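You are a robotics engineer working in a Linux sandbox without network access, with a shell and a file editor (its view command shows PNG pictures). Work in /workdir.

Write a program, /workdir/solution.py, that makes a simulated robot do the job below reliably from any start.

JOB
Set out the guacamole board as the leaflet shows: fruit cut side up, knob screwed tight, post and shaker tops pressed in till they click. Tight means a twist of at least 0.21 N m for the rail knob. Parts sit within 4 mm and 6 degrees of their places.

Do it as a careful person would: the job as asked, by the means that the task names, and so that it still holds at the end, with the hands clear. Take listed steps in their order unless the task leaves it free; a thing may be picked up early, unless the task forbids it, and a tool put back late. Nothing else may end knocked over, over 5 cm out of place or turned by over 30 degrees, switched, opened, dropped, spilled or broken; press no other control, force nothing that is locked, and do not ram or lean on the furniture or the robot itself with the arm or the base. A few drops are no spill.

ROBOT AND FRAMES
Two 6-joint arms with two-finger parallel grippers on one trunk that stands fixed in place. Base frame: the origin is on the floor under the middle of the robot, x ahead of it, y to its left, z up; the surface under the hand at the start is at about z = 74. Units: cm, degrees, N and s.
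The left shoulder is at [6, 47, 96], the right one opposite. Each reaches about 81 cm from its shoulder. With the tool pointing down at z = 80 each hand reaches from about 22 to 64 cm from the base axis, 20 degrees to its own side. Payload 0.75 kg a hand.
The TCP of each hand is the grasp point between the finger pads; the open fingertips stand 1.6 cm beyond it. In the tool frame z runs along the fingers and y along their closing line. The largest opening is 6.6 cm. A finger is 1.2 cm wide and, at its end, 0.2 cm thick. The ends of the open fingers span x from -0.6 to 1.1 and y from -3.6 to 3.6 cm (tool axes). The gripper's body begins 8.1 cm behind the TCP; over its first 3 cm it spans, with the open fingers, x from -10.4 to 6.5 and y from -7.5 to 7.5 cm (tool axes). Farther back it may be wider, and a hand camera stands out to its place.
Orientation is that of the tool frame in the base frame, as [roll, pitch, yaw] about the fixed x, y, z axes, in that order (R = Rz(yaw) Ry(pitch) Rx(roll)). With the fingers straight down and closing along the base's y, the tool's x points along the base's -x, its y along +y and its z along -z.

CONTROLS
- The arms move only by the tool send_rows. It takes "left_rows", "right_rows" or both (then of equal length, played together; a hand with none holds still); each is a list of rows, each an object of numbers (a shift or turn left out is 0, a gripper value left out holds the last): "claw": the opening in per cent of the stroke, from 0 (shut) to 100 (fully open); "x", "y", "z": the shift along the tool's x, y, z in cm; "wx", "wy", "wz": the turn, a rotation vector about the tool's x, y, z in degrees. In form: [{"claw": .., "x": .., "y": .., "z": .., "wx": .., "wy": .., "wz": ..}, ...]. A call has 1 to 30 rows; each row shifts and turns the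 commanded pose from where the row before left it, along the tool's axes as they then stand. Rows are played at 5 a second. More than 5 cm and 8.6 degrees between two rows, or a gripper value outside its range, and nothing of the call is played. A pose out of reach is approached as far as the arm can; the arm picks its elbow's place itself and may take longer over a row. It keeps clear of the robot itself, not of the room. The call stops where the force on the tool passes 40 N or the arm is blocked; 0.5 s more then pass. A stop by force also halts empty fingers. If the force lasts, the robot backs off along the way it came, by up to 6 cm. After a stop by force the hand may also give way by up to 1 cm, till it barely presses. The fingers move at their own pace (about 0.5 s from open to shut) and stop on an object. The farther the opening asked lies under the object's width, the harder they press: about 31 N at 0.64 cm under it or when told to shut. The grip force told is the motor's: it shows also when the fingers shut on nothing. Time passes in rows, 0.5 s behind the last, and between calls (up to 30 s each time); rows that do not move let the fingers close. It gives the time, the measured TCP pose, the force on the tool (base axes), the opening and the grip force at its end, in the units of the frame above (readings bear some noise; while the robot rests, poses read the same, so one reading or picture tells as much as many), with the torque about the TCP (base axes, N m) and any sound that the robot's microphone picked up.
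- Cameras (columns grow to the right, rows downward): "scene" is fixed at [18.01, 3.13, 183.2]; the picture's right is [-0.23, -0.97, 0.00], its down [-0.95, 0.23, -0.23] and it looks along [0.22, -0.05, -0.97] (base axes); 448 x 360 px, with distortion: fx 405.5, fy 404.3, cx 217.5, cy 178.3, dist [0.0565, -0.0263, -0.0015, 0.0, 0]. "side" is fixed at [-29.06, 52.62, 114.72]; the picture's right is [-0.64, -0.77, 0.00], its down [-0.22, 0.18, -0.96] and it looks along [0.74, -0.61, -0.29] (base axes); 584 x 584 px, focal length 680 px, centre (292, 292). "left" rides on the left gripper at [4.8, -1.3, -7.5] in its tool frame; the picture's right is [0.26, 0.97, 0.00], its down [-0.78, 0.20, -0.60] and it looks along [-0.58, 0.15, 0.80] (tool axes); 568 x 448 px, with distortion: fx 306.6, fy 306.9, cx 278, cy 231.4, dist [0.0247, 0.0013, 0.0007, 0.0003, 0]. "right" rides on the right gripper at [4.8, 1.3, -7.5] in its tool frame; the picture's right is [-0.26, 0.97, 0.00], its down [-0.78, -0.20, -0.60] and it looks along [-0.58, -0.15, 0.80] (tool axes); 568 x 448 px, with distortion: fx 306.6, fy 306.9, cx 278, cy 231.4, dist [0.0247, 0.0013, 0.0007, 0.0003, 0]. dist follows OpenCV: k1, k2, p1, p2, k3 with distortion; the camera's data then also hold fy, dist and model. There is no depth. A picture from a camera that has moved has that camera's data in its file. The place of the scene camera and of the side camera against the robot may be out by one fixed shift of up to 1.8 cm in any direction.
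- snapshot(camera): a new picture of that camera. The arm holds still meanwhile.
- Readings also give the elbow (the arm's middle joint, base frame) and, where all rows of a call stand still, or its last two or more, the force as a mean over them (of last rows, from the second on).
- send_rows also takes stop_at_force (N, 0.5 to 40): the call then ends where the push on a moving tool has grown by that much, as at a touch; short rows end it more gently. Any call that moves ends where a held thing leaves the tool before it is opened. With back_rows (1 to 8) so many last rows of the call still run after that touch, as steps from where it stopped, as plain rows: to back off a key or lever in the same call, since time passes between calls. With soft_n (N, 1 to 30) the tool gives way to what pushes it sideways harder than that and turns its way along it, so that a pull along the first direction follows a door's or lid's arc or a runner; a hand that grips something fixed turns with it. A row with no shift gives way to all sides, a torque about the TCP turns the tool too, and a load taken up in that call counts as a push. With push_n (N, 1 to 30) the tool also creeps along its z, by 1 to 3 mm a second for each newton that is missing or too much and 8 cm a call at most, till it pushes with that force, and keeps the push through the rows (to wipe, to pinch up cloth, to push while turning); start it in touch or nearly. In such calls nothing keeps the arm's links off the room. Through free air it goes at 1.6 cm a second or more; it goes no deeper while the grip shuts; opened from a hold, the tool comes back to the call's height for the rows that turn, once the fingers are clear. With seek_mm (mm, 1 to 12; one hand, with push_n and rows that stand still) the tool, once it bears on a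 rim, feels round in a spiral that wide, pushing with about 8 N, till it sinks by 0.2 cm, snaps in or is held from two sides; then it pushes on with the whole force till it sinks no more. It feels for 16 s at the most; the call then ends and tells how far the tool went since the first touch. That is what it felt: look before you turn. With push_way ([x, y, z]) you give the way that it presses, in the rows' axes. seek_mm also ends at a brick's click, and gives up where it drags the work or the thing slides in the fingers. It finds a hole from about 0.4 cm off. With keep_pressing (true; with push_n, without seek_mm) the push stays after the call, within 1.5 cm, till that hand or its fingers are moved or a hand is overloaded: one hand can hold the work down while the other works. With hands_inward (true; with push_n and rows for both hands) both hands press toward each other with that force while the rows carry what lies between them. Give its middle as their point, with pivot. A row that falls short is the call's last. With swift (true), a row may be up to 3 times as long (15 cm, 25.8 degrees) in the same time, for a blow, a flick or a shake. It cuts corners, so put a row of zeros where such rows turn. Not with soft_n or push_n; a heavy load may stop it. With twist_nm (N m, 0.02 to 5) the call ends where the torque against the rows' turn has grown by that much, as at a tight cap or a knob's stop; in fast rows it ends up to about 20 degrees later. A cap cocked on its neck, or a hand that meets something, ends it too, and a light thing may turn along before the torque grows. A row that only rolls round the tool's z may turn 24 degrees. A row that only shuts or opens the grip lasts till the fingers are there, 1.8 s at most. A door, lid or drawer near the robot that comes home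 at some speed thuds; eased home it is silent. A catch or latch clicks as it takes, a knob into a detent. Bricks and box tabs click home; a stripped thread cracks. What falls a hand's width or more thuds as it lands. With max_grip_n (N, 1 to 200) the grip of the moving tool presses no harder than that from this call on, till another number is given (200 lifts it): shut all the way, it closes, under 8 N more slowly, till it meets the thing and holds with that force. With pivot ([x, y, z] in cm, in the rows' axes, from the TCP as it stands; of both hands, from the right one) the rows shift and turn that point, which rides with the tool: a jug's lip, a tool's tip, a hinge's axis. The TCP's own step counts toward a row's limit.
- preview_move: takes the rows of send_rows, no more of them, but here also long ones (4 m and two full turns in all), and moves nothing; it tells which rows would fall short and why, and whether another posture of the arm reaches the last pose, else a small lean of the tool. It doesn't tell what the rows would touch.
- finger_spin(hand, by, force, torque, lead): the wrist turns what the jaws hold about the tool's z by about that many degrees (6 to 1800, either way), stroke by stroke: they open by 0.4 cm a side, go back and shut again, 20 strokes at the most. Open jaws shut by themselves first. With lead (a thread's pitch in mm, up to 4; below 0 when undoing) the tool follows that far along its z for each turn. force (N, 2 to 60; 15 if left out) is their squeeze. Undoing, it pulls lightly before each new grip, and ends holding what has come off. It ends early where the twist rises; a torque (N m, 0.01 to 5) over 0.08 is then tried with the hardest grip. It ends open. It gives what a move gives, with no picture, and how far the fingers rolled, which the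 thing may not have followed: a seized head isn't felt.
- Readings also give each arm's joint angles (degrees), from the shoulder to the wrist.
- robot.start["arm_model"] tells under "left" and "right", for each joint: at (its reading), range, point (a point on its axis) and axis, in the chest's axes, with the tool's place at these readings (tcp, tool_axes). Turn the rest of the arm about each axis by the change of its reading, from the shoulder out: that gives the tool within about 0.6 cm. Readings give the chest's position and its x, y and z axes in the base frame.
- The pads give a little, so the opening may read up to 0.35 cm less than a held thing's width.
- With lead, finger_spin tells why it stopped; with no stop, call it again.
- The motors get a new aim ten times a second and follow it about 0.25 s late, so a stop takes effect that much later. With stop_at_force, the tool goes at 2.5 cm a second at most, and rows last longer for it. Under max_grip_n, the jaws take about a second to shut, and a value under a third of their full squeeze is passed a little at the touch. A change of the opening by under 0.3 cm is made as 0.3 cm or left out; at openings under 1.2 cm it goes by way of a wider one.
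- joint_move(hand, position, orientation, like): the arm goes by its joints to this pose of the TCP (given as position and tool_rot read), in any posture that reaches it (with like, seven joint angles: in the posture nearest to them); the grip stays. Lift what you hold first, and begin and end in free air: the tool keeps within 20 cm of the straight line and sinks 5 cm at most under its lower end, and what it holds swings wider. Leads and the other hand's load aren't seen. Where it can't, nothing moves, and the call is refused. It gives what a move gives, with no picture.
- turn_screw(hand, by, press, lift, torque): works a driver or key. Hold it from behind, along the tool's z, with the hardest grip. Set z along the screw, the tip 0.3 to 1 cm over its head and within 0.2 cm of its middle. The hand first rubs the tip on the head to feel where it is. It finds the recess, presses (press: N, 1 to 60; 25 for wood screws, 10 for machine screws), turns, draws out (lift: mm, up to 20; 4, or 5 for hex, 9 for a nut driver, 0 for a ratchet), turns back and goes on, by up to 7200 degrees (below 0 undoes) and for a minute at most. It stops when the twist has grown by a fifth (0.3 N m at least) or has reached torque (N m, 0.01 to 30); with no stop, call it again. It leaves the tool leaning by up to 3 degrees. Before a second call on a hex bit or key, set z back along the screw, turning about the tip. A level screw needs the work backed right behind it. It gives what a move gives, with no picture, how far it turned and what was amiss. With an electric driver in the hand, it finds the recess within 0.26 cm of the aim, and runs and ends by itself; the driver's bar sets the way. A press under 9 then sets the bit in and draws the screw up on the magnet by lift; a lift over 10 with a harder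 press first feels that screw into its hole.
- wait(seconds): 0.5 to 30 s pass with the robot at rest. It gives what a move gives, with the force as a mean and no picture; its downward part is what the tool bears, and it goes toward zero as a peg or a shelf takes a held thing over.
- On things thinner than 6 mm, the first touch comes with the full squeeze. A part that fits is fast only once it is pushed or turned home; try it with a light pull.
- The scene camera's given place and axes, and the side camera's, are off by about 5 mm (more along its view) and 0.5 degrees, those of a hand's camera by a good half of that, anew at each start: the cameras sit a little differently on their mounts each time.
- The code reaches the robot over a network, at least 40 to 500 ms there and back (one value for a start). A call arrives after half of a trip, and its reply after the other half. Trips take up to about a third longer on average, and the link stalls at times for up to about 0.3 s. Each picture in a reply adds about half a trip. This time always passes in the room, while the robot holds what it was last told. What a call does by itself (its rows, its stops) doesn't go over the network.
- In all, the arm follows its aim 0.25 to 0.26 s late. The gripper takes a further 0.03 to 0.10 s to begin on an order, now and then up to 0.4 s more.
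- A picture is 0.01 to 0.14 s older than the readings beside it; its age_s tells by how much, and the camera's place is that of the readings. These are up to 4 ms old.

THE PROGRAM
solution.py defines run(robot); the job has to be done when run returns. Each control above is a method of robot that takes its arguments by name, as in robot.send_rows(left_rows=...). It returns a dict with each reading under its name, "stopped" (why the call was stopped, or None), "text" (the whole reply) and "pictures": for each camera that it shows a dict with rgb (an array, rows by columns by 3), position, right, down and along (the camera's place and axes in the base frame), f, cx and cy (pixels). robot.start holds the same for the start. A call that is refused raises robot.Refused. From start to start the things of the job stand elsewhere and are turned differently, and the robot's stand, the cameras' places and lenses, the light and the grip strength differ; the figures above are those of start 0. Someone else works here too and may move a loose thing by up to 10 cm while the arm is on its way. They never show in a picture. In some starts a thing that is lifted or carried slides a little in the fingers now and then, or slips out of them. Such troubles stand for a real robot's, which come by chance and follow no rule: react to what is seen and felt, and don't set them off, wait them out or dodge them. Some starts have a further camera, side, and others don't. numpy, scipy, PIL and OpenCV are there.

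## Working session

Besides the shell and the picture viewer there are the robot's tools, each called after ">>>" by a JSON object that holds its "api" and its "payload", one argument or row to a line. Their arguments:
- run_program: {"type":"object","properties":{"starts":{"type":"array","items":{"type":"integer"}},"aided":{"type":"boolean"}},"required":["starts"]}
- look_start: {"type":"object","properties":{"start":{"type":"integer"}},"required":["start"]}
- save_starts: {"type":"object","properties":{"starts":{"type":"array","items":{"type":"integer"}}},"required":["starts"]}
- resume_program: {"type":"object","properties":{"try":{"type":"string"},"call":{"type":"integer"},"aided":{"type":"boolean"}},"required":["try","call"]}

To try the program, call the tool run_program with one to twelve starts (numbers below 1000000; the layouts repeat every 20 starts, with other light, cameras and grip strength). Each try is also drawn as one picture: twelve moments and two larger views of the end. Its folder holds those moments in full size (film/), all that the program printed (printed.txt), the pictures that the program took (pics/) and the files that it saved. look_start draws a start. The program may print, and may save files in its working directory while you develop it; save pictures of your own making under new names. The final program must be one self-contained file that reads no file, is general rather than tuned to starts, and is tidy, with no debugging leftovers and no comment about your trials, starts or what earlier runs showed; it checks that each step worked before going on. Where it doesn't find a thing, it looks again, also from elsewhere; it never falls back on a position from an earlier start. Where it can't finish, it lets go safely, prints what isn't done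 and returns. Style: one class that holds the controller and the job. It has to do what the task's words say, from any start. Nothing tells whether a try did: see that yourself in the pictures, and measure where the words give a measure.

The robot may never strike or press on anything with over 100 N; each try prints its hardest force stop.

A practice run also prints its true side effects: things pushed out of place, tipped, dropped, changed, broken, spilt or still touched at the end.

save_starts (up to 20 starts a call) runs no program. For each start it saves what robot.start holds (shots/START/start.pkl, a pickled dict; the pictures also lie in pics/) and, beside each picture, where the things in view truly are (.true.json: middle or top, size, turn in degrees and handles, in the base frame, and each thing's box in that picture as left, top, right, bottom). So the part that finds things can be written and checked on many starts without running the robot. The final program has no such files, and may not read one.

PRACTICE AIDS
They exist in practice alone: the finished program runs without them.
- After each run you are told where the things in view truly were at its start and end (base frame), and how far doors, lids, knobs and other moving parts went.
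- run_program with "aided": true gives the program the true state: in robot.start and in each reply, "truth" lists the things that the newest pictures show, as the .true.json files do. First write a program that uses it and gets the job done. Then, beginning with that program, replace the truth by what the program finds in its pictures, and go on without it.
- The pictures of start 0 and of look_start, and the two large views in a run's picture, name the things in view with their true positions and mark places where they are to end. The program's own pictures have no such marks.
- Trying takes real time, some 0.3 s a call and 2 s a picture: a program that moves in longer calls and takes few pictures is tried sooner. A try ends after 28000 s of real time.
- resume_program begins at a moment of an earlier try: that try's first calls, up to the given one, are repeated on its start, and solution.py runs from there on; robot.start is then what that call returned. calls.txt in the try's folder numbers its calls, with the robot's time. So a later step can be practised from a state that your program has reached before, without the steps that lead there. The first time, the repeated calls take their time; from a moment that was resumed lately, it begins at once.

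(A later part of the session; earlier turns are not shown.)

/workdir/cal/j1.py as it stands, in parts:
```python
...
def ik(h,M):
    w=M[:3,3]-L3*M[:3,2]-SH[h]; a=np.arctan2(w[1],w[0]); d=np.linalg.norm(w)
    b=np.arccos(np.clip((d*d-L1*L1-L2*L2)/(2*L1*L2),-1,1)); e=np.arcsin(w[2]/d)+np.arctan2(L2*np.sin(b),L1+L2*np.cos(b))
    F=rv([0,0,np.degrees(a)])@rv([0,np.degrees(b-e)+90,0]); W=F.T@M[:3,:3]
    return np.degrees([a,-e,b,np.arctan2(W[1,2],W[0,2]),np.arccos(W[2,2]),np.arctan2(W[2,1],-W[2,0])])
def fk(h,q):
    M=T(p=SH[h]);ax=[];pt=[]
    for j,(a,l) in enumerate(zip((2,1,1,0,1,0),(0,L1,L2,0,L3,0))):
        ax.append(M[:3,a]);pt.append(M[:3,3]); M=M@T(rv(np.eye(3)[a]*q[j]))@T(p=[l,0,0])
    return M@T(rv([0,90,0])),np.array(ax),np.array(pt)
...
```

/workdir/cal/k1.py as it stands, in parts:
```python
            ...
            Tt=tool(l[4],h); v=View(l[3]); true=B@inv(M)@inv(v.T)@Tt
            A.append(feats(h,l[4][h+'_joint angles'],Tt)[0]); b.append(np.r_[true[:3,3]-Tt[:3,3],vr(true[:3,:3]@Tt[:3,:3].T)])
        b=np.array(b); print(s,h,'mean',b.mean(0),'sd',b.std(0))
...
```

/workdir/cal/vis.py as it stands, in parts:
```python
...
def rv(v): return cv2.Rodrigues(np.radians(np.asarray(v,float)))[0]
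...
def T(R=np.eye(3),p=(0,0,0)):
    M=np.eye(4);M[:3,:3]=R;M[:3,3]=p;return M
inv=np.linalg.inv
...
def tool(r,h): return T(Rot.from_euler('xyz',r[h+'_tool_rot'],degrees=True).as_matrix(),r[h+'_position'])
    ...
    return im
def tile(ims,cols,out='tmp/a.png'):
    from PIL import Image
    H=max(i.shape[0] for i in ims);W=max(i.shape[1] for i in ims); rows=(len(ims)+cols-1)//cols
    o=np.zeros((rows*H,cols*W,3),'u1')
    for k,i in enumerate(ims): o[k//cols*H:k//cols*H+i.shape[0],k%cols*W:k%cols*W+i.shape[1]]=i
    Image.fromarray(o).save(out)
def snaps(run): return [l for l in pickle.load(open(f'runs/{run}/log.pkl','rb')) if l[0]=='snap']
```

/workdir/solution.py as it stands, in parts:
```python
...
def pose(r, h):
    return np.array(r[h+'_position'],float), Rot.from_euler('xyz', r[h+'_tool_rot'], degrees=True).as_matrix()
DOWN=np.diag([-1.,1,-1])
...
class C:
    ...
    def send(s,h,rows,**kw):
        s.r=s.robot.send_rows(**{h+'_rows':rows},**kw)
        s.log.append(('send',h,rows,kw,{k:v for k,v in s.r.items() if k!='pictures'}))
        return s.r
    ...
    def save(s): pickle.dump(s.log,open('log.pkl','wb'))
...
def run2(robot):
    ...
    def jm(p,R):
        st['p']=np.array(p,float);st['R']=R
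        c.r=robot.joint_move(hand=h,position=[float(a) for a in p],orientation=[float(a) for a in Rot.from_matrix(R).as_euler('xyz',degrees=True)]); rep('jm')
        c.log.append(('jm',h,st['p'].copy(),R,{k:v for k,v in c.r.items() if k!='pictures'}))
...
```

```bash
cd /workdir; cat > cal/j2.py <<'E'
from j1 import *
log=[l for l in pickle.load(open('runs/005_start2/log.pkl','rb')) if l[1]=='right']
h='right'; qp=np.zeros(6)
for i,l in enumerate(log):
    if l[0]=='jm': M=T(l[3],l[2])
    else:
        for r in l[2]: M=M@T(rv([r.get(k,0) for k in('wx','wy','wz')]),[r.get(k,0) for k in 'xyz'])
    Mm=tool(l[4],h); q=ik(h,Mm); qc=ik(h,M); F,ax,pt=fk(h,q)
    tau=((np.cross(Mm[:3,3]-pt,l[4][h+'_contact_force'])/100+l[4][h+'_torque'])*ax).sum(1)
    if 19<i<30 or (i>39 and i%10 in(2,3,4,5,6)): print(i,qc.round(0).astype(int)[1:5],(qc-qp).round(0).astype(int),qc-q,tau.round(1)[[1,2,4]])
    qp=qc
E
python3 cal/j2.py
```

```text
20 [-28  60  -1  23] [ 0  1  0  0 -1  0] [ 0.06  0.12 -0.39 -0.05 -0.43  0.34] [-3.5 -0.7  0.2]
21 [-27  60  -1  23] [ 0  1  0  0 -1  0] [ 0.05  0.48 -0.34 -0.01 -0.24  0.3 ] [-5.7 -1.5  0.1]
22 [-27  59  -1  22] [ 0  1  0  0 -1  0] [-0.01  0.8  -0.07  0.34 -0.33 -0.07] [-7.6 -2.5 -0.2]
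23 [-26  59  -1  22] [0 1 0 0 0 0] [ 0.05  0.99  0.37 -0.01 -0.45  0.3 ] [-8.5 -2.8 -0.2]
24 [-25  59  -1  21] [0 1 0 0 0 0] [ 0.04  1.4   0.35  0.03 -0.15  0.26] [-10.2  -3.7  -0.5]
25 [-25  59  -1  21] [0 1 0 0 0 0] [ 0.    1.86  0.24  0.4  -0.01 -0.12] [-11.2  -4.1  -0.7]
26 [-24  59  -1  20] [0 1 0 0 0 0] [0.02 2.24 0.36 0.1  0.01 0.19] [-12.5  -4.4  -0.6]
27 [-23  59  -1  20] [0 1 0 0 0 0] [ 0.04  2.55  0.56  0.07 -0.    0.22] [-13.2  -4.6  -0.7]
28 [-29  60  -1  25] [ 0 -6  1  0  5  0] [ 0.01 -1.75  0.49  0.29 -0.34 -0.35] [-1.5 -2.1 -1.1]
29 [-22  58  -1  19] [ 0  7 -1  0 -6  0] [-0.02  5.37 -1.19  0.   -4.89 -0.15] [-2.  -1.  -0.3]
42 [-30  60   0  15] [-1  2  1  3 -2 -3] [-0.24 -0.64 -0.36  0.24 -0.5  -0.4 ] [-0.6 -0.2 -0. ]
43 [-34  61  -8  19] [ 4 -5  1 -8  3 10] [ 0.05 -2.54  0.36 -0.24 -0.01  0.53] [ 0.2 -0.8 -0.5]
44 [-30  55  -3  20] [-2  5 -6  5  1 -6] [-0.13 -0.47 -1.39  0.27  0.05 -0.31] [0.8 1.5 0.7]
45 [-25  50  -2  20] [-1  5 -5  1  0 -2] [-0.17 -0.34 -1.76  0.07  0.09 -0.15] [0.5 1.2 0.6]
46 [-32  59  -2  18] [ 0 -7  9  1 -2 -1] [-0.18 -2.41  0.17 -0.14 -0.36  0.13] [ 0.6 -0.8 -0.5]
52 [-45  71   0  64] [-1  3 -6  0  3 -1] [-0.26 -0.12 -1.66  0.05  0.56 -0.38] [0.7 1.5 0.8]
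53 [-46  77   0  59] [ 0 -1  6  0 -5  0] [-0.24 -1.14  0.1   0.06 -0.17 -0.36] [-0.6 -0.7 -0.3]
54 [-46  75   0  61] [ 0  0 -2  0  2  0] [ 0.17 -1.   -1.51  0.01  0.48  0.08] [0.3 0.6 0.3]
55 [-48  73   0  65] [ 2 -2 -2  0  4  2] [ 0.13 -1.84 -1.17  0.08  0.29  0.22] [0.4 0.3 0. ]
56 [-48  77   0  60] [-1  0  4  0 -4 -1] [-0.3  -1.69 -0.22  0.09  0.05 -0.53] [ 0.5 -0.8 -0.8]
62 [-77 113   0  53] [-1 -2  3  0 -1 -1] [-0.25 -1.56  0.37 -0.16 -0.33 -0.06] [-0.3 -1.1 -0.5]
63 [-72 111   0  51] [-2  5 -2  0 -2 -2] [-0.24 -0.24 -1.   -0.1  -0.29 -0.08] [0.2 0.7 0.4]
64 [-74 114   0  51] [ 2 -2  3  0  0  2] [ 0.33 -1.29  0.11 -0.13 -0.33  0.71] [-0.3 -1.1 -0.5]
65 [-76 110   0  56] [ 0 -2 -4  0  5  0] [-0.   -1.06 -1.12 -0.15 -0.19  0.37] [ 0.4  0.3 -0. ]
66 [-74 110   0  54] [ 2  2  0  0 -1  2] [ 0.29  0.02 -1.08 -0.07 -0.1   0.42] [0.4 1.1 0.6]
72 [-40  66 -29  45] [ 0 -1 -1  1  1 -1] [ 0.32 -1.35 -1.24 -0.27  0.27 -0.23] [0.6 0.7 0.3]
73 [-39  65 -30  46] [ 1  1 -1  0  1  1] [ 0.24 -0.45 -1.11 -0.57  0.15  0.51] [0.4 0.9 0.6]
74 [-40  66 -29  44] [-4  0  1  1 -2 -4] [ 0.07 -0.87 -0.51 -0.13  0.22 -0.29] [-0.1 -0.5 -0.3]
75 [-33  59 -29  46] [ 3  7 -7 -1  2  3] [ 0.07 -0.29 -1.49 -0.16  0.17  0.26] [0.3 1.1 0.7]
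76 [-39  65 -30  45] [ 0 -6  7  0 -1  0] [-0.02 -1.82 -0.32 -0.14  0.08  0.32] [-0.2 -0.9 -0.6]
82 [-61 106 -13  16] [ 3 -1  1 -5  1  8] [ 0.33 -1.65  0.09 -0.46 -0.12  0.55] [-0.1 -1.2 -0.5]
83 [-58 107 -18  12] [ 0  3  1 -4 -4  5] [ 0.38 -0.23  0.07 -1.05 -0.39  1.26] [-0.4 -0.1 -0. ]
84 [-61 102  -5  19] [ -4  -3  -5  13   7 -16] [-0.22 -1.42 -1.38  0.39  0.07 -0.73] [0.4 0.4 0.2]
85 [-58 106 -17  13] [  4   3   4 -12  -6  16] [ 0.05 -0.09 -0.19 -0.36 -0.42  0.11] [-0.8 -0.8 -0.2]
86 [-60 105  -8  16] [ -3  -3  -1  10   3 -12] [-0.29 -1.63 -1.01  0.41  0.01 -0.83] [0.9 0.6 0.1]
```

```bash
cd /workdir
mkdir -p src; cat > src/a_geo.py <<'E'
"""Sets out the guacamole board as its leaflet shows.

Every part has a small solid model whose outline is fitted to the pictures. The board's own
markings tell where the hands truly are, and the fingers' edges where their cameras sit.
Lengths are in cm, angles in degrees, poses are 4 x 4 matrices in the base frame.
"""
from itertools import product
from types import SimpleNamespace as Record

import cv2
import numpy as np
from numpy.linalg import inv, norm
from scipy.spatial.transform import Rotation

UP = np.array([0., 0., 1.])
SHOULDER = {'left': np.array([6., 47., 96.]), 'right': np.array([6., -47., 96.])}
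UPPER_ARM, FOREARM, HAND = 30.594, 30., 20.
STROKE = 6.6


# ---------------------------------------------------------------- poses and arm kinematics

def rot(vector):
    return cv2.Rodrigues(np.radians(np.asarray(vector, float)))[0]


def rotvec(matrix):
    return Rotation.from_matrix(matrix[:3, :3]).as_rotvec(degrees=True)


def pose_of(position=(0, 0, 0), turn=(0, 0, 0)):
    """A pose from a position and a rotation (vector or matrix)."""
    pose = np.eye(4)
    pose[:3, :3] = turn[:3, :3] if np.ndim(turn) == 2 else rot(turn)
    pose[:3, 3] = position
    return pose


def level(position, yaw=0.):
    return pose_of(position, (0, 0, yaw))


def yaw_of(pose):
    return np.degrees(np.arctan2(pose[1, 0] - pose[0, 1], pose[0, 0] + pose[1, 1]))


def tilt_of(pose):
    return np.degrees(np.arccos(np.clip(pose[2, 2], -1, 1)))


def wrap(angle, period=360.):
    return (angle + period / 2) % period - period / 2


def unit(vectors):
    return vectors / (norm(vectors, axis=-1, keepdims=True) + 1e-12)


def carry(pose, points):
    return np.asarray(points, float) @ pose[:3, :3].T + pose[:3, 3]


def shifted(pose, shift):
    return pose_of(pose[:3, 3] + shift, pose)


def twist(change, centre=np.zeros(3)):
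    """The motion that turns by change[3:] about centre and shifts by change[:3]."""
    turn = rot(change[3:])
    return pose_of(centre - turn @ centre + change[:3], turn)


def difference(goal, pose):
    return np.r_[goal[:3, 3] - pose[:3, 3], rotvec(goal[:3, :3] @ pose[:3, :3].T)]


def tool_pose(position, yaw=0., lean=0., roll=0.):
    """The tool pointing down and leaning forward along yaw, then rolled about its own z."""
    return pose_of(position, rot((0, 0, yaw)) @ rot((0, 180 - lean, 0)) @ rot((0, 0, roll)))


def bearing(side, position):
    away = position[:2] - SHOULDER[side][:2]
    return np.degrees(np.arctan2(away[1], away[0]))


def joints_of(side, pose):
    """Waist, shoulder, elbow bend, forearm roll, wrist bend and hand roll for a tool pose."""
    wrist = pose[:3, 3] - HAND * pose[:3, 2] - SHOULDER[side]
    far = norm(wrist)
    waist = np.arctan2(wrist[1], wrist[0])
    bend = np.arccos(np.clip((far**2 - UPPER_ARM**2 - FOREARM**2) / (2 * UPPER_ARM * FOREARM), -1, 1))
    rise = np.arcsin(wrist[2] / far) + np.arctan2(FOREARM * np.sin(bend), UPPER_ARM + FOREARM * np.cos(bend))
    hand = (rot((0, 0, np.degrees(waist))) @ rot((0, np.degrees(bend - rise) + 90, 0))).T @ pose[:3, :3]
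    return np.degrees([waist, -rise, bend, np.arctan2(hand[1, 2], hand[0, 2]),
                       np.arccos(np.clip(hand[2, 2], -1, 1)), np.arctan2(hand[2, 1], -hand[2, 0])])


def chain(side, joints):
    """The tool pose, and each joint's axis and place."""
    pose, axes, places = pose_of(SHOULDER[side]), [], []
    for angle, axis, length in zip(joints, (2, 1, 1, 0, 1, 0), (0, UPPER_ARM, FOREARM, 0, HAND, 0)):
        axes.append(pose[:3, axis])
        places.append(pose[:3, 3])
        turn = rot(np.eye(3)[axis] * angle)
        pose = pose @ pose_of(turn[:, 0] * length, turn)
    return pose @ pose_of(turn=(0, 90, 0)), np.array(axes), np.array(places)


def joint_torques(side, joints, force):
    """What a force at the TCP asks of each joint (N m)."""
    pose, axes, places = chain(side, joints)
    return (np.cross(pose[:3, 3] - places, force) * axes).sum(1) / 100


def weight_torques(side, joints, load):
    """What the arm's weight and a load (kg) ask of each joint (N m)."""
    pose, axes, places = chain(side, joints)
    lumps = ((2, places[1:3].mean(0), .8), (3, places[2:4].mean(0), .75),
             (6, carry(pose, (-1, 0, -11)), .9), (6, pose[:3, 3], load))
    torques = np.zeros(6)
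    for count, place, mass in lumps:
        lever = place - places[:count]
        torques[:count] += .098 * mass * (lever[:, 0] * axes[:count, 1] - lever[:, 1] * axes[:count, 0])
    return torques


E
cat > src/b_shape.py <<'E'
# ---------------------------------------------------------------- shapes of the parts

def circle(radius=1., centre=(0, 0), count=36):
    angles = np.arange(count) * 2 * np.pi / count
    return centre + radius * np.c_[np.cos(angles), np.sin(angles)]


def oblong(half_x=1., half_y=1., centre=(0, 0), corner=0.):
    angles = np.radians(np.linspace(0, 90, 7) if corner else [45])
    return centre + np.vstack([
        np.multiply(signs, (half_x - corner, half_y - corner))
        + corner * np.c_[np.cos(angles + k * np.pi / 2), np.sin(angles + k * np.pi / 2)]
        for k, signs in enumerate(((1, 1), (-1, 1), (-1, -1), (1, -1)))])


def egg(half_x, half_y, centre=(0, 0), taper=.23, fullness=.1):
    """An avocado's outline, with the pointed end toward +y."""
    x, y = circle(count=48).T
    return centre + np.c_[half_x * x * (1 - taper * y + fullness * y * y), half_y * y]


def spread(starts, ends, spacing):
    """Points spread evenly along segments, with each one's direction and segment number."""
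    counts = np.maximum(1, np.round(norm(ends - starts, axis=1) / spacing)).astype(int)
    which = np.repeat(np.arange(len(starts)), counts)
    share = np.concatenate([(np.arange(n) + .5) / n for n in counts])[:, None]
    return starts[which] + share * (ends - starts)[which], unit(ends - starts)[which], which


def piece(section, *profile, at=(0, 0), paint=None):
    """A convex section that is scaled by a profile of (scale, height) pairs."""
    scales, heights = np.array(profile, float).T
    sides = unit(np.roll(section, -1, 0) - section) @ np.array([[0, -1], [1, 0]])
    rings = np.array([np.c_[at + s * section, np.full(len(section), z)] for s, z in profile])
    return Record(at=np.array(at), scales=scales, heights=heights, rings=rings, sides=sides, paint=paint,
                  extents=(sides * section).sum(1), round=np.ptp(norm(section, axis=1)) < 1e-6 and len(section) > 8)


def solid(*pieces, marks=(), spacing=.35, **facts):
    """A part's model: its pieces, the lines marked on its top, and all edges that may show."""
    edges, skin = [], []
    for p in pieces:
        onward = np.roll(p.rings, -1, 1)
        faces = unit(np.cross(onward[:-1] - p.rings[:-1], p.rings[1:] - p.rings[:-1]))
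        lid = np.broadcast_to(UP, faces[:1].shape)
        stack = np.concatenate([-lid, faces, lid])
        for group in ((p.rings, onward, stack[:-1], stack[1:]),
                      (p.rings[:-1], p.rings[1:], faces, np.roll(faces, 1, 1))):
            starts, ends, one, other = (g.reshape(-1, 3) for g in group)
            points, ways, which = spread(starts, ends, spacing)
            edges.append(np.stack([points, ways, one[which], other[which]]))
    height = max(p.heights[-1] for p in pieces)
    for mark in marks:
        ring = np.c_[mark, np.full(len(mark), height)]
        points, ways, _ = spread(ring, np.roll(ring, -1, 0), min(spacing, .45))
        edges.append(np.stack([points, ways, UP + 0 * ways, UP + 0 * ways]))
    points, ways, one, other = np.concatenate(edges, 1)
    corners = np.vstack([p.rings[:, ::1 + len(p.sides) // 18].reshape(-1, 3) for p in pieces])
    return Record(pieces=pieces, points=points, ways=ways, one=one, other=other, height=height, corners=corners,
                  sharp=((one * other).sum(1) < .8) | (one[:, 2] * other[:, 2] == 1),
                  radius=norm(corners[:, :2], axis=1).max(), **facts)


def distance(shape, points):
    """How far points (in the part's frame) lie outside the part; below zero inside."""
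    nearest = np.inf
    for p in shape.pieces:
        flat, z = points[..., :2] - p.at, points[..., 2]
        scale = np.interp(z, p.heights, p.scales)
        if p.round:
            aside = np.hypot(flat[..., 0], flat[..., 1]) - scale
        else:
            aside = (flat @ p.sides.T - scale[..., None] * p.extents).max(-1)
        above = np.maximum(z - p.heights[-1], p.heights[0] - z)
        outside = np.hypot(np.maximum(aside, 0), np.maximum(above, 0))
        nearest = np.minimum(nearest, outside + np.minimum(np.maximum(aside, above), 0))
    return nearest


def outline(shape, pose, eye):
    """Points and directions of the edges that show from the eye."""
    sight = unit(carry(inv(pose), eye) - shape.points)
    one, other = (sight * shape.one).sum(1) > 0, (sight * shape.other).sum(1) > 0
    shown = np.flatnonzero((one != other) | (shape.sharp & one))
    if len(shape.pieces) > 1:
        rays = shape.points[shown, None] + sight[shown, None] * np.geomspace(.08, 5, 14)[:, None]
        shown = shown[distance(shape, rays).min(1) > -.02]
    ways = np.where(shape.sharp[shown, None], shape.ways[shown],
                    unit(np.cross(shape.one[shown] + shape.other[shown], sight[shown])))
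    return carry(pose, shape.points[shown]), ways @ pose[:3, :3].T


TABLE, TRAY, THICKNESS = 74., 74.5, 2.35
RAIL_X = 7.86
CUP_Y = {'onion cup': 10.95, 'tomato cup': 4.73, 'cilantro cup': -4.73, 'chili cup': -10.95}
POT_AT = {'salt pot': (-2.22, -10.03), 'pepper pot': (-2.22, -15.06)}
LIME_AT = ((-8.23, -8.83), (-8.23, -14.85))
AVOCADO_AT = ((-.8, 11.31), (-8.01, 11.31))
PESTLE_AT, MORTAR_AT = (1.59, -6.43), (-4.21, 0.)
FEET = -circle(3.01, count=3)
ROUND, SQUARE = circle(), oblong()

BOARD = solid(
    piece(oblong(11.51, 18.07, corner=1.6), (1, -THICKNESS), (1, 0)), spacing=1.,
    marks=[circle(2.33, (RAIL_X, y)) for y in CUP_Y.values()]
    + [oblong(.576, 2.635, (4.14, y)) for y in CUP_Y.values()]
    + [oblong(.79, .79, (RAIL_X, 0)), circle(1.45, PESTLE_AT, 28)]
    + [circle(1.76, at) for at in POT_AT.values()] + [circle(2.14, at) for at in LIME_AT]
    + [circle(.985, MORTAR_AT + foot, 24) for foot in FEET] + [egg(2.18, 3.29, at) for at in AVOCADO_AT])

# Cuts through a finger: z, least and most x, and its inner and outer y from the fingertip's face.
FINGER = np.array([[1.55, -.16, .82, 0, .26], [-2, -1.43, 1.54, .36, 1.78], [-3, -1.8, 1.75, .46, 2.25],
                   [-4.4, -2.3, 2., .6, 3.5], [-6, -2.8, 2.3, .75, 3.6]])
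CAMERA_MOUNT = {'left': pose_of((4.82, -1.27, -7.5), (-31.13, -24., 72.4)),
                'right': pose_of((4.82, 1.27, -7.5), (-25.66, -33.4, 100.78))}


def finger_cuts(width):
    """The corners of both fingers' cuts in the tool frame: finger, cut, corner, xyz."""
    return np.array([[[(x, sign * (width / 2 + y), z) for x in xs for y in ys]
                      for z, xs, ys in ((c[0], c[1:3], c[3:]) for c in FINGER)] for sign in (1, -1)])


def finger_edges(width):
    lines = np.array([[(.811, .014, 1.54), (-.153, .014, 1.54)], [(-.153, .014, 1.54), (-2.136, .561, -4)],
                      [(.811, .252, 1.54), (1.538, 1.773, -2)]]) + (0, width / 2, 0)
    lines = np.vstack([lines, lines * (1, -1, 1)])
    return spread(lines[:, 0], lines[:, 1], .15)[:2]


E
cat > src/c_vis.py <<'E'
# ---------------------------------------------------------------- pictures

def make_view(picture):
    """A picture without distortion, as lightness and two hues, with its field of edge directions."""
    lens = np.array([[picture['f'], 0, picture['cx']], [0, picture.get('fy', picture['f']), picture['cy']], [0, 0, 1.]])
    rows, columns = picture['rgb'].shape[:2]
    maps = cv2.initUndistortRectifyMap(lens, np.array(picture.get('dist', np.zeros(5)), float), None, lens,
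                                       (columns, rows), cv2.CV_32FC1)
    rgb = cv2.remap(cv2.GaussianBlur(np.float32(picture['rgb']), (0, 0), .8), *maps, cv2.INTER_CUBIC,
                    borderMode=cv2.BORDER_REPLICATE)
    mix = np.float32([[1 / 3, 1 / 3, 1 / 3], [1.2, -1.2, 0], [.4, .4, -.8]])
    colour = np.log(np.maximum(rgb, 0) + 12) @ mix.T
    across, down = cv2.Sobel(colour, -1, 1, 0, scale=1 / 8), cv2.Sobel(colour, -1, 0, 1, scale=1 / 8)
    xx, yy, xy = (across**2).sum(2), (down**2).sum(2), (across * down).sum(2)
    left, _, right = np.linalg.svd(np.array([picture['right'], picture['down'], picture['along']]).T)
    pose = pose_of(picture['position'], left @ right)
    free = (np.minimum(*maps) > 3) & (maps[0] < columns - 4) & (maps[1] < rows - 4)
    return Record(lens=lens, pose=pose, told=pose, colour=colour, free=np.uint8(free),
                  rgb=rgb,  #DBG
                  field=np.dstack([xx - yy, 2 * xy]) / (xx + yy + .035**2)[..., None])


def rays(view, points):
    return (points - view.pose[:3, 3]) @ view.pose[:3, :3] @ view.lens.T


def pixels(view, points):
    ray = rays(view, points)
    return ray[..., :2] / np.maximum(ray[..., 2:], .05)


def sample(image, at, method=cv2.INTER_LINEAR):
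    """An image's values at a list or a table of pixels; zero outside the image."""
    if not at.size:
        return np.zeros(at.shape[:-1] + image.shape[2:], image.dtype)
    table = np.float32(np.clip(at, -9, 9999)).reshape(len(at), -1, 2)
    return cv2.remap(image, table, None, method).reshape(at.shape[:-1] + image.shape[2:])


def trace(view, points, ways):
    """Pixels of edge points, and the edges' normals in the picture."""
    at = pixels(view, points)
    return at, unit(pixels(view, points + .01 * ways) - at) @ np.array([[0, 1], [-1, 0]])


def doubled(normals):
    return np.float32(np.c_[normals[:, 0]**2 - normals[:, 1]**2, 2 * normals.prod(1)])


def blot(mask, view, points, margin=3):
    """Takes the convex hull of points out of a mask."""
    if rays(view, points)[:, 2].max() > 1:
        hull = cv2.convexHull(np.int32(np.round(np.clip(pixels(view, points), -20000, 20000))))
        cv2.fillConvexPoly(mask, hull, 0)
        cv2.polylines(mask, [hull], True, 0, 2 * margin)


def swept(view, image, points, shifts):
    """An image's values at points for each of many shifts: shift, point, channel."""
    ray = np.float32(rays(view, points)).T
    step = np.float32(shifts @ view.pose[:3, :3] @ view.lens.T).T[..., None]
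    depth = np.maximum(ray[2] + step[2], 1)
    return cv2.remap(image, (ray[0] + step[0]) / depth, (ray[1] + step[1]) / depth, cv2.INTER_NEAREST)


def sweep(view, field, points, ways, shifts):
    """How well edges match the picture's, summed over their points, for each of many shifts."""
    return swept(view, field, points, shifts).reshape(len(shifts), -1) @ doubled(trace(view, points, ways)[1]).ravel()


def grid(*axes):
    return np.stack(np.meshgrid(*axes, indexing='ij'), -1).reshape(-1, len(axes))


def span(half, step):
    count = int(round(half / step))
    return np.arange(-count, count + 1) * step


def nearest_edges(view, at, normals, window):
    """The offset of the likeliest edge along each normal, and how distinct that edge is (0 to 1)."""
    steps = np.arange(-window - 1, window + 1.01, .5)
    across = at[:, None] + steps[:, None] * normals[:, None]
    colours = sample(view.colour, across, cv2.INTER_CUBIC)
    slope = norm(colours[:, 2:] - colours[:, :-2], axis=2)
    aligned = (unit(sample(view.field, across[:, 2:-2])) * doubled(normals)[:, None]).sum(2)
    aligned = np.clip((aligned - .35) / .4, 0, 1)
    steps, before, here, after = steps[2:-2], slope[:, :-2], slope[:, 1:-1], slope[:, 2:]
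    merit = (here >= before) * (here > after) * aligned * here / (here + .08) * np.exp(-.8 * (steps / window)**2)
    best = np.arange(len(at)), merit.argmax(1)
    before, here, after, found = before[best], here[best], after[best], merit[best] > 0
    offsets = steps[best[1]] + .25 * (before - after) / np.minimum(before - 2 * here + after, -1e-9)
    return np.where(found, offsets, 0), found * aligned[best] * here**2 / (here**2 + .03**2)


def fit(edges_of, pose, sights, slack, centre, windows=(6, 4, 3, 2, 2)):
    """Moves a pose till its edges lie on those in the pictures.

    sights are (view, mask) pairs, and slack is the expected error of the pose as a twist about centre.
    """
    change, prior = np.zeros(6), np.diag(1 / np.square(slack))
    for window in windows:
        now, parts, total = twist(change, centre) @ pose, [], 0
        for view, mask in sights:
            points, ways = edges_of(now, view.pose[:3, 3])
            at, normals = trace(view, points, ways)
            seen = sample(mask, at, cv2.INTER_NEAREST) > 0
            total += len(seen)
            points, at, normals = points[seen], at[seen], normals[seen]
            pull = np.c_[normals, -(normals * at).sum(1)] @ view.lens @ view.pose[:3, :3].T / rays(view, points)[:, 2:]
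            parts.append(np.c_[pull, np.radians(np.cross(points - centre - change[:3], pull)),
                               np.transpose(nearest_edges(view, at, normals, window))])
        table = np.vstack(parts)
        slopes, offsets, distinct, step = table[:, :6], table[:, 6], table[:, 7], np.zeros(6)
        for scale in (.8, .6, .45, .45, .45):
            weighted = slopes.T * distinct / (1 + ((offsets - slopes @ step) / (scale * window + .4))**2)**2
            step = np.linalg.solve(weighted @ slopes + prior, weighted @ offsets - prior @ change)
        change += step
    support = (distinct * np.exp(-((offsets - slopes @ step) / 1.6)**4)).sum()
    return Record(pose=twist(change, centre) @ pose, change=change, firmness=weighted @ slopes, support=support,
                  quality=support / (len(table) + 2), seen=len(table) * len(sights) / total)


E
cat > src/d_ctl.py <<'E'
# ---------------------------------------------------------------- the controller and the job

STIFFNESS = np.array([4.1, 4.1, 4.2, 1.5, 2., .6])     # N m for each degree that a joint is held back
SAG = np.array([0, .185, .16, .1, .1, 0])              # degrees for each N m of weight
STICK = np.array([.27, .2, .3, .3, .33, .4])           # degrees that a joint trails by friction,
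STICK_BY_LOAD = np.array([0, .11, .14, 0, 0, 0])       # and as much more for each N m of weight
# Expected errors of an arm's readings: joint zeros, joint give, shift of the base, twist of the hand.
ARM_SLACK = np.r_[1., 1., 1.5, 3.5, 3., 3., [.08] * 4, [.5] * 3, [.05] * 3, [.25] * 3]


class Job:
    """Holds what is known of the arms and the parts, and works through the leaflet's steps."""

    def __init__(self, robot):
        self.robot = robot
        self.reading = robot.start
        self.things = []
        self.errors = np.zeros(3 + 2 * len(ARM_SLACK))      # the board's x, y and yaw, then both arms' errors
        self.doubt = np.diag(np.r_[2., 2., 1., ARM_SLACK, ARM_SLACK]**2)
        self.left, self.right = self.arms = [
            Record(side=side, sign=sign, share=slice(3 + k * len(ARM_SLACK), 3 + (k + 1) * len(ARM_SLACK)),
                   told_mount=inv(self.read_pose(side)) @ make_view(robot.start['pictures'][side]).told,
                   mount=CAMERA_MOUNT[side], command=None, heading=np.zeros(6), trail=np.zeros((2, 6)),
                   held=None, grip=None, trim=np.zeros(6), trim_at=np.zeros(3), read=self.read_pose(side))
            for k, (side, sign) in enumerate((('left', 1), ('right', -1)))]

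    # ------------------------------------------------------------ where the hands truly are

    def read_pose(self, side):
        turn = Rotation.from_euler('xyz', self.reading[side + '_tool_rot'], degrees=True).as_matrix()
        return pose_of(self.reading[side + '_position'], turn)

    def width(self, arm):
        return self.reading[arm.side + '_width']

    def board(self, errors=None):
        x, y, yaw = (self.errors if errors is None else errors)[:3]
        return level((x, y, TABLE + THICKNESS), yaw)

    @staticmethod
    def weight(arm, joints):
        return weight_torques(arm.side, joints, arm.held.shape.mass if arm.held else 0.)

    def modelled(self, arm, errors):
        """The tool's true pose that the present reading stands for, given the arms' errors."""
        own, joints = errors[arm.share], joints_of(arm.side, arm.read)
        joints = joints + own[:6] + np.r_[0, own[6:10], 0] * self.weight(arm, joints)
        return shifted(chain(arm.side, joints)[0], own[10:13]) @ twist(own[13:])

    @staticmethod
    def trim(arm, pose):
        """What the last picture showed beyond the model; it fades with the distance from there."""
        return twist(arm.trim * np.exp(-(norm(pose[:3, 3] - arm.trim_at) / 8)**2), pose[:3, 3])

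    def tool(self, arm):
        pose = self.modelled(arm, self.errors)
        return self.trim(arm, pose) @ pose

    def joints_for(self, arm, pose):
        """The joint readings at which the tool truly has this pose."""
        own = self.errors[arm.share]
        joints = joints_of(arm.side, shifted(inv(self.trim(arm, pose)) @ pose @ inv(twist(own[13:])), -own[10:13]))
        joints = joints - own[:6]
        return joints - np.r_[0, own[6:10], 0] * self.weight(arm, joints)

    def leeway(self, arm, pose):
        """Degrees left to the nearest joint limit or stretched joint; below zero the pose is ruled out."""
        _, shoulder, elbow, forearm, wrist, roll = self.joints_for(arm, pose)
        return min(elbow - 20, 150 - elbow, shoulder + 130, 120 - abs(forearm), wrist - 10, 115 - wrist,
                   168 - abs(roll))

    def learn_errors(self, arm, tool, firmness):
        """A Kalman update of the board's place and the arms' errors from a tool pose seen against the board."""
        seen, errors = inv(self.board()) @ tool, self.errors
        noise = 4 * inv(firmness + 1e-4 * np.eye(6)) + np.diag([.04] * 3 + [.1] * 3)**2

        def miss(guess):
            return difference(self.board(guess) @ seen, self.modelled(arm, guess))

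        for _ in range(2):
            now, slopes = miss(errors), np.zeros((6, len(errors)))
            for k in np.r_[:3, arm.share]:
                slopes[:, k] = (now - miss(errors + .01 * np.eye(len(errors))[k])) / .01
            gain = self.doubt @ slopes.T @ inv(slopes @ self.doubt @ slopes.T + noise)
            errors = self.errors + gain @ (now + slopes @ (errors - self.errors))
        self.errors, self.doubt = errors, self.doubt - gain @ slopes @ self.doubt
        arm.trim = np.diag([.04] * 3 + [.1] * 3)**2 @ inv(noise) @ miss(errors)
        arm.trim_at = tool[:3, 3]

    # ------------------------------------------------------------ moving

    def call(self, control, **arguments):
        self.reading = getattr(self.robot, control)(**arguments)
        for arm in self.arms:
            arm.read = self.read_pose(arm.side)
        return self.reading

    def lead(self, arm, joints, heading):
        """How far each joint's command must lie from its aim, against weight and, when heading on, friction."""
        weight = self.weight(arm, joints)
        learnt = arm.trail[0] * (1 - heading) / 2 + arm.trail[1] * (1 + heading) / 2
        return heading * (STICK + STICK_BY_LOAD * abs(weight)) - SAG * weight + learnt

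    def rest(self, arm):
        """Sets a known command under which the arm stays where it is."""
        joints = joints_of(arm.side, arm.read)
        arm.heading = np.zeros(6)
        command = chain(arm.side, joints + self.lead(arm, joints, arm.heading))[0]
        self.call('joint_move', hand=arm.side, position=command[:3, 3].tolist(),
                  orientation=Rotation.from_matrix(command[:3, :3]).as_euler('xyz', degrees=True).tolist(),
                  like=list(self.reading[arm.side + '_joint angles']))
        arm.command = command

    def send(self, arm, commands, widths=None, **options):
        """Plays commanded poses (and openings) as rows. False if the robot stopped them."""
        rows = []
        for k, command in enumerate(commands):
            change = difference(command, arm.command)
            count = int(max(norm(change[:3]) / 4.9, norm(change[3:]) / 8.4)) + 1
            for _ in range(count):
                step = inv(arm.command) @ twist(change / count, arm.command[:3, 3]) @ arm.command
                values = np.round(np.r_[step[:3, 3], rotvec(step)], 4)
                rows.append(dict(zip(('x', 'y', 'z', 'wx', 'wy', 'wz'), values.tolist())))
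                if widths is not None:
                    rows[-1]['claw'] = float(np.clip(100 * widths[min(k, len(widths) - 1)] / STROKE, 0, 100))
                arm.command = arm.command @ pose_of(values[:3], values[3:])
        for first in range(0, len(rows), 30):
            if self.call('send_rows', **{arm.side + '_rows': rows[first:first + 30]}, **options)['stopped']:
                note('STOPPED', self.reading['stopped'])  #DBG
                self.rest(arm)
                return False
        return True

    def follow(self, arm, path, width=None, **options):
        """Takes the tool through true poses, one a row, with each joint led through its friction."""
        start = joints_of(arm.side, arm.read)
        aims = np.array([start] + [self.joints_for(arm, pose) for pose in path])
        beyond = joints_of(arm.side, arm.command) - start - self.lead(arm, start, arm.heading)
        commands, turned_at, farthest = [], start, start
        for aim in aims[1:]:
            turning = (abs(aim - farthest) > .05) & ((aim - farthest) * arm.heading <= 0)
            turned_at = np.where(turning, farthest, turned_at)
            arm.heading = np.where(turning, np.sign(aim - farthest), arm.heading)
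            farthest = np.where((aim - farthest) * arm.heading > 0, aim, farthest)
            beyond = np.where(turning, 0, np.clip(beyond, -.5, .5))
            lead = self.lead(arm, aim, arm.heading) + beyond * np.exp(-abs(aim - start).max() / 10)
            commands.append(chain(arm.side, aim + lead)[0])
        if not self.send(arm, commands, None if width is None else [width], **options):
            return False
        miss = aims[-1] - joints_of(arm.side, arm.read)
        trace_move(arm, aims[-1], aims[-1] - turned_at, lead + miss, self.weight(arm, aims[-1]), miss, aims[-1] - aims[-2])  #DBG
        if abs(miss).max() < 1.5:
            for joint in np.flatnonzero(abs(aims[-1] - turned_at) > 1):
                arm.trail[int(arm.heading[joint] > 0), joint] += .25 * np.clip(miss[joint], -.4, .4)
        return True

    @staticmethod
    def line(start, *goals, pace=3.5):
        """Poses along straight lines through the goals, about pace cm apart and closer at both ends."""
        stops = [start, *goals]
        changes = [difference(goal, pose) for pose, goal in zip(stops, goals)]
        marks = np.cumsum([0] + [max(norm(c[:3]) / pace, norm(c[3:]) / min(7.5, 4 * pace), 1e-6) for c in changes])
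        count = int(np.ceil(marks[-1] + min(1.4, marks[-1])))
        speeds = np.minimum(1, np.minimum((np.arange(count) + 1) / 2, (np.arange(count)[::-1] + .8) / 2.5))
        path = []
        for mark in np.cumsum(speeds) / speeds.sum() * marks[-1]:
            leg = min(np.searchsorted(marks, mark) - 1, len(changes) - 1)
            share = (mark - marks[leg]) / (marks[leg + 1] - marks[leg])
            path.append(twist(share * changes[leg], stops[leg][:3, 3]) @ stops[leg])
        return path

    def move(self, arm, *goals, pace=3.5, **options):
        return self.follow(arm, self.line(self.tool(arm), *goals, pace=pace), **options)

    def settle(self, arm, goal, within=.06, tries=4):
        """Nudges the tool to a pose nearby till it is within so many cm of it sideways."""
        for _ in range(tries):
            miss = difference(goal, self.tool(arm))
            note('   settle', miss)  #DBG
            if norm(miss[:2]) < within and abs(miss[2]) < 2.5 * within or not self.follow(arm, [goal]):
                break

    # ------------------------------------------------------------ looking

    def find_mount(self, arm, view):
        """Finds where the hand's camera sits, from the open fingers' edges in its picture."""
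        points, ways = finger_edges(self.width(arm))
        view.pose = CAMERA_MOUNT[arm.side]
        shifts = grid(span(.7, .06), span(.7, .06), span(1.2, .12)) @ view.pose[:3, :3].T
        best = shifts[sweep(view, cv2.GaussianBlur(view.field, (0, 0), 1.5), points, ways, shifts).argmax()]
        found = fit(lambda pose, _: (carry(pose, points), ways), pose_of(best), [(view, view.free)],
                    [.3] * 3 + [.2] * 3, view.pose[:3, 3])
        note('mount', arm.side, found.quality, found.pose[:3, 3])  #DBG
        if found.quality > .7:
            arm.mount = inv(found.pose) @ view.pose
        return found.quality > .7

    def mask_for(self, view, subject=None, pose=None):
        """The pixels in which nothing known hides the subject (by default the board) at this pose."""
        mask, eye = view.free.copy(), view.pose[:3, 3]
        return mask

    def fit_board(self, view, centre, starts, slack, windows):
        sights = [(view, self.mask_for(view))]
        return max((fit(lambda pose, eye: outline(BOARD, pose, eye), start, sights, slack, centre, windows)
                    for start in starts), key=lambda found: found.support)

    def board_guesses(self, view, poses, shifts, blur):
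        """The few best matches of the board among some poses, each tried at many shifts."""
        field = cv2.GaussianBlur(view.field * self.mask_for(view)[..., None], (0, 0), blur)
        ranked = []
        for pose in poses:
            points, ways = outline(BOARD, pose, view.pose[:3, 3])
            scores = sweep(view, field, points[::3], ways[::3], shifts)
            ranked.append((scores.max(), shifted(pose, shifts[scores.argmax()])))
        return [pose for _, pose in sorted(ranked, key=lambda entry: -entry[0])[:4]]

    def find_board(self, view):
        """Finds the board anywhere on the table in a picture from a fixed camera."""
        poses = [level((50, 0, TABLE + THICKNESS), yaw) for yaw in span(40, 2)]
        guesses = self.board_guesses(view, poses, grid(span(20, .4), span(30, .4), [0]), 1)
        found = self.fit_board(view, guesses[0][:3, 3], guesses, [1, 1, 1.5, .3, .3, 2], (3, 3, 2, 2))
        note('board', found.quality, found.seen, found.pose[:3, 3], yaw_of(found.pose))  #DBG
        return found.pose if found.quality > .35 else None

    def hand_view(self, arm, picture):
        """A hand camera's picture with its true pose, checked against the board wherever that shows."""
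        view = make_view(picture)
        arm.read, arm.trim = view.told @ inv(arm.told_mount), np.zeros(6)
        view.pose = arm.mount
        for finger in finger_cuts(self.width(arm)):
            for cut in range(len(finger) - 1):
                blot(view.free, view, finger[cut:cut + 2].reshape(-1, 3), 4)
        tool = self.tool(arm)
        view.pose, view.anchored, centre = tool @ arm.mount, False, tool[:3, 3]
        unsure = np.diag(self.doubt)[arm.share][3:6].sum() > 2
        slack = [1.] * 3 + [3.] * 3 if unsure else [.15] * 3 + [.4] * 3
        found = self.fit_board(view, centre, [self.board()], slack, (8, 5, 3, 2, 2))
        if found.seen > .2 and (unsure or found.quality < .55):
            turns = grid(*[span(6, 3) if unsure else span(1.5, 1.5)] * 3)
            poses = [twist(np.r_[0, 0, 0, turn], centre) @ self.board() for turn in turns]
            shifts = grid(span(3.5, .25), span(3.5, .25), [0]) if unsure else grid(*[span(1.5, .15)] * 2, span(.4, .4))
            other = self.fit_board(view, centre, self.board_guesses(view, poses, shifts, 2.5), [1.] * 3 + [3.] * 3,
                                   (12, 9, 7, 5, 4, 3, 2, 2))
            if other.quality > .55 and other.support > 1.1 * found.support:
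                found = other
                self.doubt[:3, :3] += np.diag([.3, .3, .5])**2
        if found.quality > .55 and found.support > (100 if unsure else 40):
            view.anchored = True
            note('   innov', difference(self.board() @ inv(found.pose) @ tool, tool))  #DBG
            self.learn_errors(arm, self.board() @ inv(found.pose) @ tool, found.firmness)
            view.pose = self.tool(arm) @ arm.mount
        note('  view', arm.side, view.anchored, 'q', found.quality, 'seen', found.seen, 'sup', found.support, unsure)  #DBG
        trace_view(self, view, picture, arm)  #DBG
        return view

    def look(self, arm):
        return self.hand_view(arm, self.robot.snapshot(camera=arm.side)['pictures'][arm.side])

E
cat > src/dev.py <<'E'


# ======== development only
import pickle as _pk, time as _tm, traceback as _tb, os as _os
_LOG = Record(out=None, calls=0, time=0., moves=[], views=[], t0=_tm.time(), truth=None)
np.set_printoptions(suppress=True, precision=2, linewidth=220)


def note(*a):
    s = ' '.join(f'{x:.2f}' if isinstance(x, (float, np.floating)) else str(x) for x in a)
    print(f'[{_LOG.calls} {_LOG.time:.0f}s]', s, file=_LOG.out, flush=True)


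def trace_move(arm, aim, run, err, weight, miss, last):
    _LOG.moves.append(dict(call=_LOG.calls, side=arm.side, aim=aim, run=run, err=err, weight=weight, miss=miss, last=last, heading=arm.heading.copy(), held=arm.held.name if arm.held else None))


def _things(job):
    return [{k: (v.copy() if isinstance(v, np.ndarray) else v) for k, v in vars(t).items() if not isinstance(v, Record)} for t in job.things]


def trace_view(job, view, picture, arm):
    if _LOG.out is None: return
    p = {k: v for k, v in picture.items() if k != 'rgb'}
    p['png'] = cv2.imencode('.jpg', picture['rgb'], [cv2.IMWRITE_JPEG_QUALITY, 97, cv2.IMWRITE_JPEG_SAMPLING_FACTOR, cv2.IMWRITE_JPEG_SAMPLING_FACTOR_444])[1]
    view.entry = dict(call=_LOG.calls, side=arm.side if arm else 'scene', picture=p, pose=view.pose, board=job.board(), errors=job.errors.copy(),
                      width=job.width(arm) if arm else None, mount=arm.mount if arm else None, read=arm.read if arm else None, anchored=getattr(view, 'anchored', None),
                      things=_things(job), truth=_LOG.truth, held=arm.held.name if arm and arm.held else None)
    _LOG.views.append(view.entry)


def trace_things(job, view):
    if hasattr(view, 'entry'): view.entry['things'] = _things(job)


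class _Proxy:
    def __init__(s, robot):
        s.r, s.start, s.Refused = robot, robot.start, robot.Refused

    def __getattr__(s, name):
        def f(**kw):
            r = getattr(s.r, name)(**kw)
            _LOG.calls += 1
            _LOG.time = r.get('time', _LOG.time)
            _LOG.truth = r.get('truth', _LOG.truth)
            extra = {k: v for k, v in r.items() if not k.startswith(('left_', 'right_', 'chest', 'left joints', 'right joints')) and k not in ('text', 'truth', 'pictures', 'time', 'taken', 'stopped')}
            if extra: note('   EXTRA', name, extra)
            return r
        return f


def run(robot):
    _LOG.out = open('out.txt', 'w')
    _LOG.truth = robot.start.get('truth')
    try:
        _main(_Proxy(robot))
    except Exception:
        note(_tb.format_exc()); print('CRASH', _tb.format_exc()[-300:])
    finally:
        note('real', _tm.time() - _LOG.t0, 'cpu', _tm.process_time())
        _pk.dump(dict(moves=_LOG.moves, views=_LOG.views), open('log.pkl', 'wb'))


def _main(robot):
    Job(robot).run()
E
cat > build.py <<'E'
#!/usr/bin/env python3
import sys,glob
src=''.join(open(f).read() for f in sorted(glob.glob('/workdir/src/?_*.py')))
dev=src+open('/workdir/src/dev.py').read()
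open('/workdir/lib.py','w').write(dev)
if 'final' in sys.argv:
    out=''.join(l for l in src.splitlines(True) if not l.rstrip().endswith('#DBG'))
else:
    out=dev+''.join('\n\n'+open(f).read() for f in sys.argv[1:] if f!='lib')
compile(out,'solution.py','exec')
if 'lib' not in sys.argv: open('/workdir/solution.py','w').write(out)
E
chmod +x build.py
cat > exp.py <<'E'
def _main(robot):
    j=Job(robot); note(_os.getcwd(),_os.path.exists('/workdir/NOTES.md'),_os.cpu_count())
    for a in j.arms:
        j.find_mount(a,make_view(robot.start['pictures'][a.side]))
        j.rest(a)
        p=np.array([12,22.*a.sign,98]); j.move(a,tool_pose(p,-50*a.sign))
    pic=robot.snapshot(camera='scene')['pictures']['scene']; v=make_view(pic); b=j.find_board(v)
    j.errors[:3]=b[0,3],b[1,3],yaw_of(b)
    for a in j.arms:
        s=a.sign
        for X,Y,z,yaw,lean in ((-18,10,92,-25,0),(-10,18,90,-65,10),(-24,27,94,0,0),(-20,39,94,-10,0),(-6,38,94,-25,5),(-4,27,93,10,15),(-4,16,92,15,20)):
            p=carry(j.board(),(X,s*Y,0)); p[2]=z
            while j.leeway(a,tool_pose(p,s*yaw,lean))<5: lean+=5
            g=tool_pose(p,s*yaw,lean); j.move(a,g); note('miss',difference(g,j.tool(a))); j.look(a)
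        for X,Y,z,dy,lean in ((7.86,4.7*s,80,0,45),(7.86,4.7*s,79,0,45),(7.86,4.7*s+.3,79,0,45),(7.6,4.7*s+.3,79,0,45),(-8,12*s,83,0,15),(-8,12*s,80,0,15)):
            p=carry(j.board(),(X,Y,0)); p[2]=z
            g=tool_pose(p,bearing(a.side,p)+dy,lean); j.move(a,g,pace=2); j.settle(a,g); j.look(a); note('miss',difference(g,j.tool(a)))
        p=np.array([12,22.*a.sign,98]); j.move(a,shifted(g,10*UP),tool_pose(p,-50*a.sign))
    v.pose=j.board()@inv(b)@v.pose; trace_view(j,v,pic,None)
    note(j.errors[:3]); note(j.errors[3:22]); note(j.errors[22:]); note(j.left.trail,j.right.trail)
E
./build.py exp.py; cat > dv.py <<'E'
import sys,pickle,glob; sys.path.insert(0,'/workdir')
from lib import *
import lib
from PIL import Image
def tile(ims,cols,out='tmp/a.png'):
    H=max(i.shape[0] for i in ims);W=max(i.shape[1] for i in ims); rows=(len(ims)+cols-1)//cols
    o=np.zeros((rows*H,cols*W,3),'u1')
    for k,i in enumerate(ims): o[k//cols*H:k//cols*H+i.shape[0],k%cols*W:k%cols*W+i.shape[1]]=i
    Image.fromarray(o).save(out)
def base(v,sc=1,gamma=.7): return cv2.resize((255*(np.clip(v.rgb,0,255)/255.)**gamma).astype('u1'),None,fx=sc,fy=sc,interpolation=cv2.INTER_CUBIC if sc>=1 else cv2.INTER_AREA)
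def dots(im,uv,sc=1,col=(0,255,255)):
    for p in uv:
        x,y=np.round((np.clip(p,-99,9999)+0.5)*sc-0.5).astype(int)
        if 0<=x<im.shape[1] and 0<=y<im.shape[0]: im[y:y+(2 if sc>2 else 1),x:x+(2 if sc>2 else 1)]=col
    return im
def label(im,t,flip=True):
    im=np.ascontiguousarray(im[::-1,::-1] if flip else im); cv2.putText(im,str(t),(3,13),0,.45,(255,255,0)); return im
def load(run): return pickle.load(open(glob.glob(f'runs/{run}')[0]+'/log.pkl','rb'))
def view_of(e):
    v=make_view({**e['picture'],'rgb':cv2.imdecode(e['picture']['png'],1)})
    if e['mount'] is not None:
        v.pose=e['mount']
        for f in finger_cuts(e['width']):
            for c in range(len(f)-1): blot(v.free,v,f[c:c+2].reshape(-1,3),4)
    v.pose=e['pose']; v.e=e; v.side=e['side']; v.anchored=e['anchored']; return v
E
cat > tmp/t.py <<'E'
import sys; sys.path.insert(0,'/workdir')
from dv import *
import time
ims=[]
for s in (2,13):
    d=pickle.load(open(f'shots/{s}/start.pkl','rb')); j=Job(Record(start=d)); t=time.time()
    b=j.find_board(make_view(d['pictures']['scene'])); j.errors[:3]=b[0,3],b[1,3],yaw_of(b); print(time.time()-t)
    for a in j.arms:
        print(joints_of(a.side,a.read),d[a.side+'_joint angles'])
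        j.find_mount(a,make_view(d['pictures'][a.side])); v=j.hand_view(a,d['pictures'][a.side]); print(time.time()-t)
L=[l for l in pickle.load(open('runs/004_start20/log.pkl','rb')) if l[0]=='snap']
for i in (65,61,62,63,42,39):
    l=L[i]; a=j.left if l[1]=='left' else j.right; j.reading=l[4]
    if i in(65,42): j.find_mount(a,make_view(l[3]))
    v=make_view(l[3]); v.pose=a.mount
    for f in finger_cuts(j.width(a)):
        for c in range(len(f)-1): blot(v.free,v,f[c:c+2].reshape(-1,3),4)
    im=base(v); im[...,2][v.free==0]+=60; ims.append(cv2.resize(im,None,fx=.6,fy=.6))
tile(ims,3)
E
python3 tmp/t.py
```

```text
[0 0s] board 0.86 1.00 [54.41 -2.73 76.81] 0.60
1.0724472999572754
[-51.33 -64.96  70.07  -0.12  86.01 -51.02] [51.3, 13.8, 0.0, 81.4, 0.2, 86.0, 51.0]
[0 0s] mount left 0.94 [ 0.06 -0.12  0.22]
[0 0s]    innov [0.14 2.21 0.69 0.   4.17 0.07]
[0 0s]   view left True q 0.92 seen 0.32 sup 237.17 True
1.3140358924865723
[ 41.53 -67.7   71.2    0.06  87.78  41.22] [41.5, 11.1, 0.0, 82.5, 0.1, 87.8, 41.2]
[0 0s] mount right 0.97 [-0.15 -0.19  0.35]
[0 0s]    innov [-1.38  0.03  0.25  2.74  0.49 -1.73]
[0 0s]   view right True q 0.93 seen 0.58 sup 428.53 True
1.5673723220825195
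[0 0s] board 0.60 1.00 [49.07 -7.51 77.11] -1.73
0.9827394485473633
[-52.11 -60.86  56.4   -0.01  95.74 -51.9 ] [52.1, 18.0, 0.0, 67.6, 0.1, 95.7, 51.8]
[0 0s] mount left 0.94 [ 0.51 -0.13 -0.29]
[0 0s]    innov [-0.51  0.3   0.75 -1.57  5.16  0.66]
[0 0s]   view left True q 0.89 seen 0.37 sup 273.79 True
1.2215557098388672
[ 41.1  -69.35  70.54  -0.02  90.02  40.7 ] [41.1, 9.4, 0.0, 81.8, 0.0, 90.0, 40.6]
[0 0s] mount right 0.93 [-0.2  -0.09  0.25]
[0 0s]    innov [-1.92 -0.58  0.43  3.91  2.86 -0.75]
[0 0s]   view right True q 0.94 seen 0.71 sup 529.18 True
1.4730339050292969
[0 0s] mount left 0.96 [-0.18  0.22 -0.  ]
[0 0s] mount right 0.98 [-0.22 -0.25 -0.04]
```

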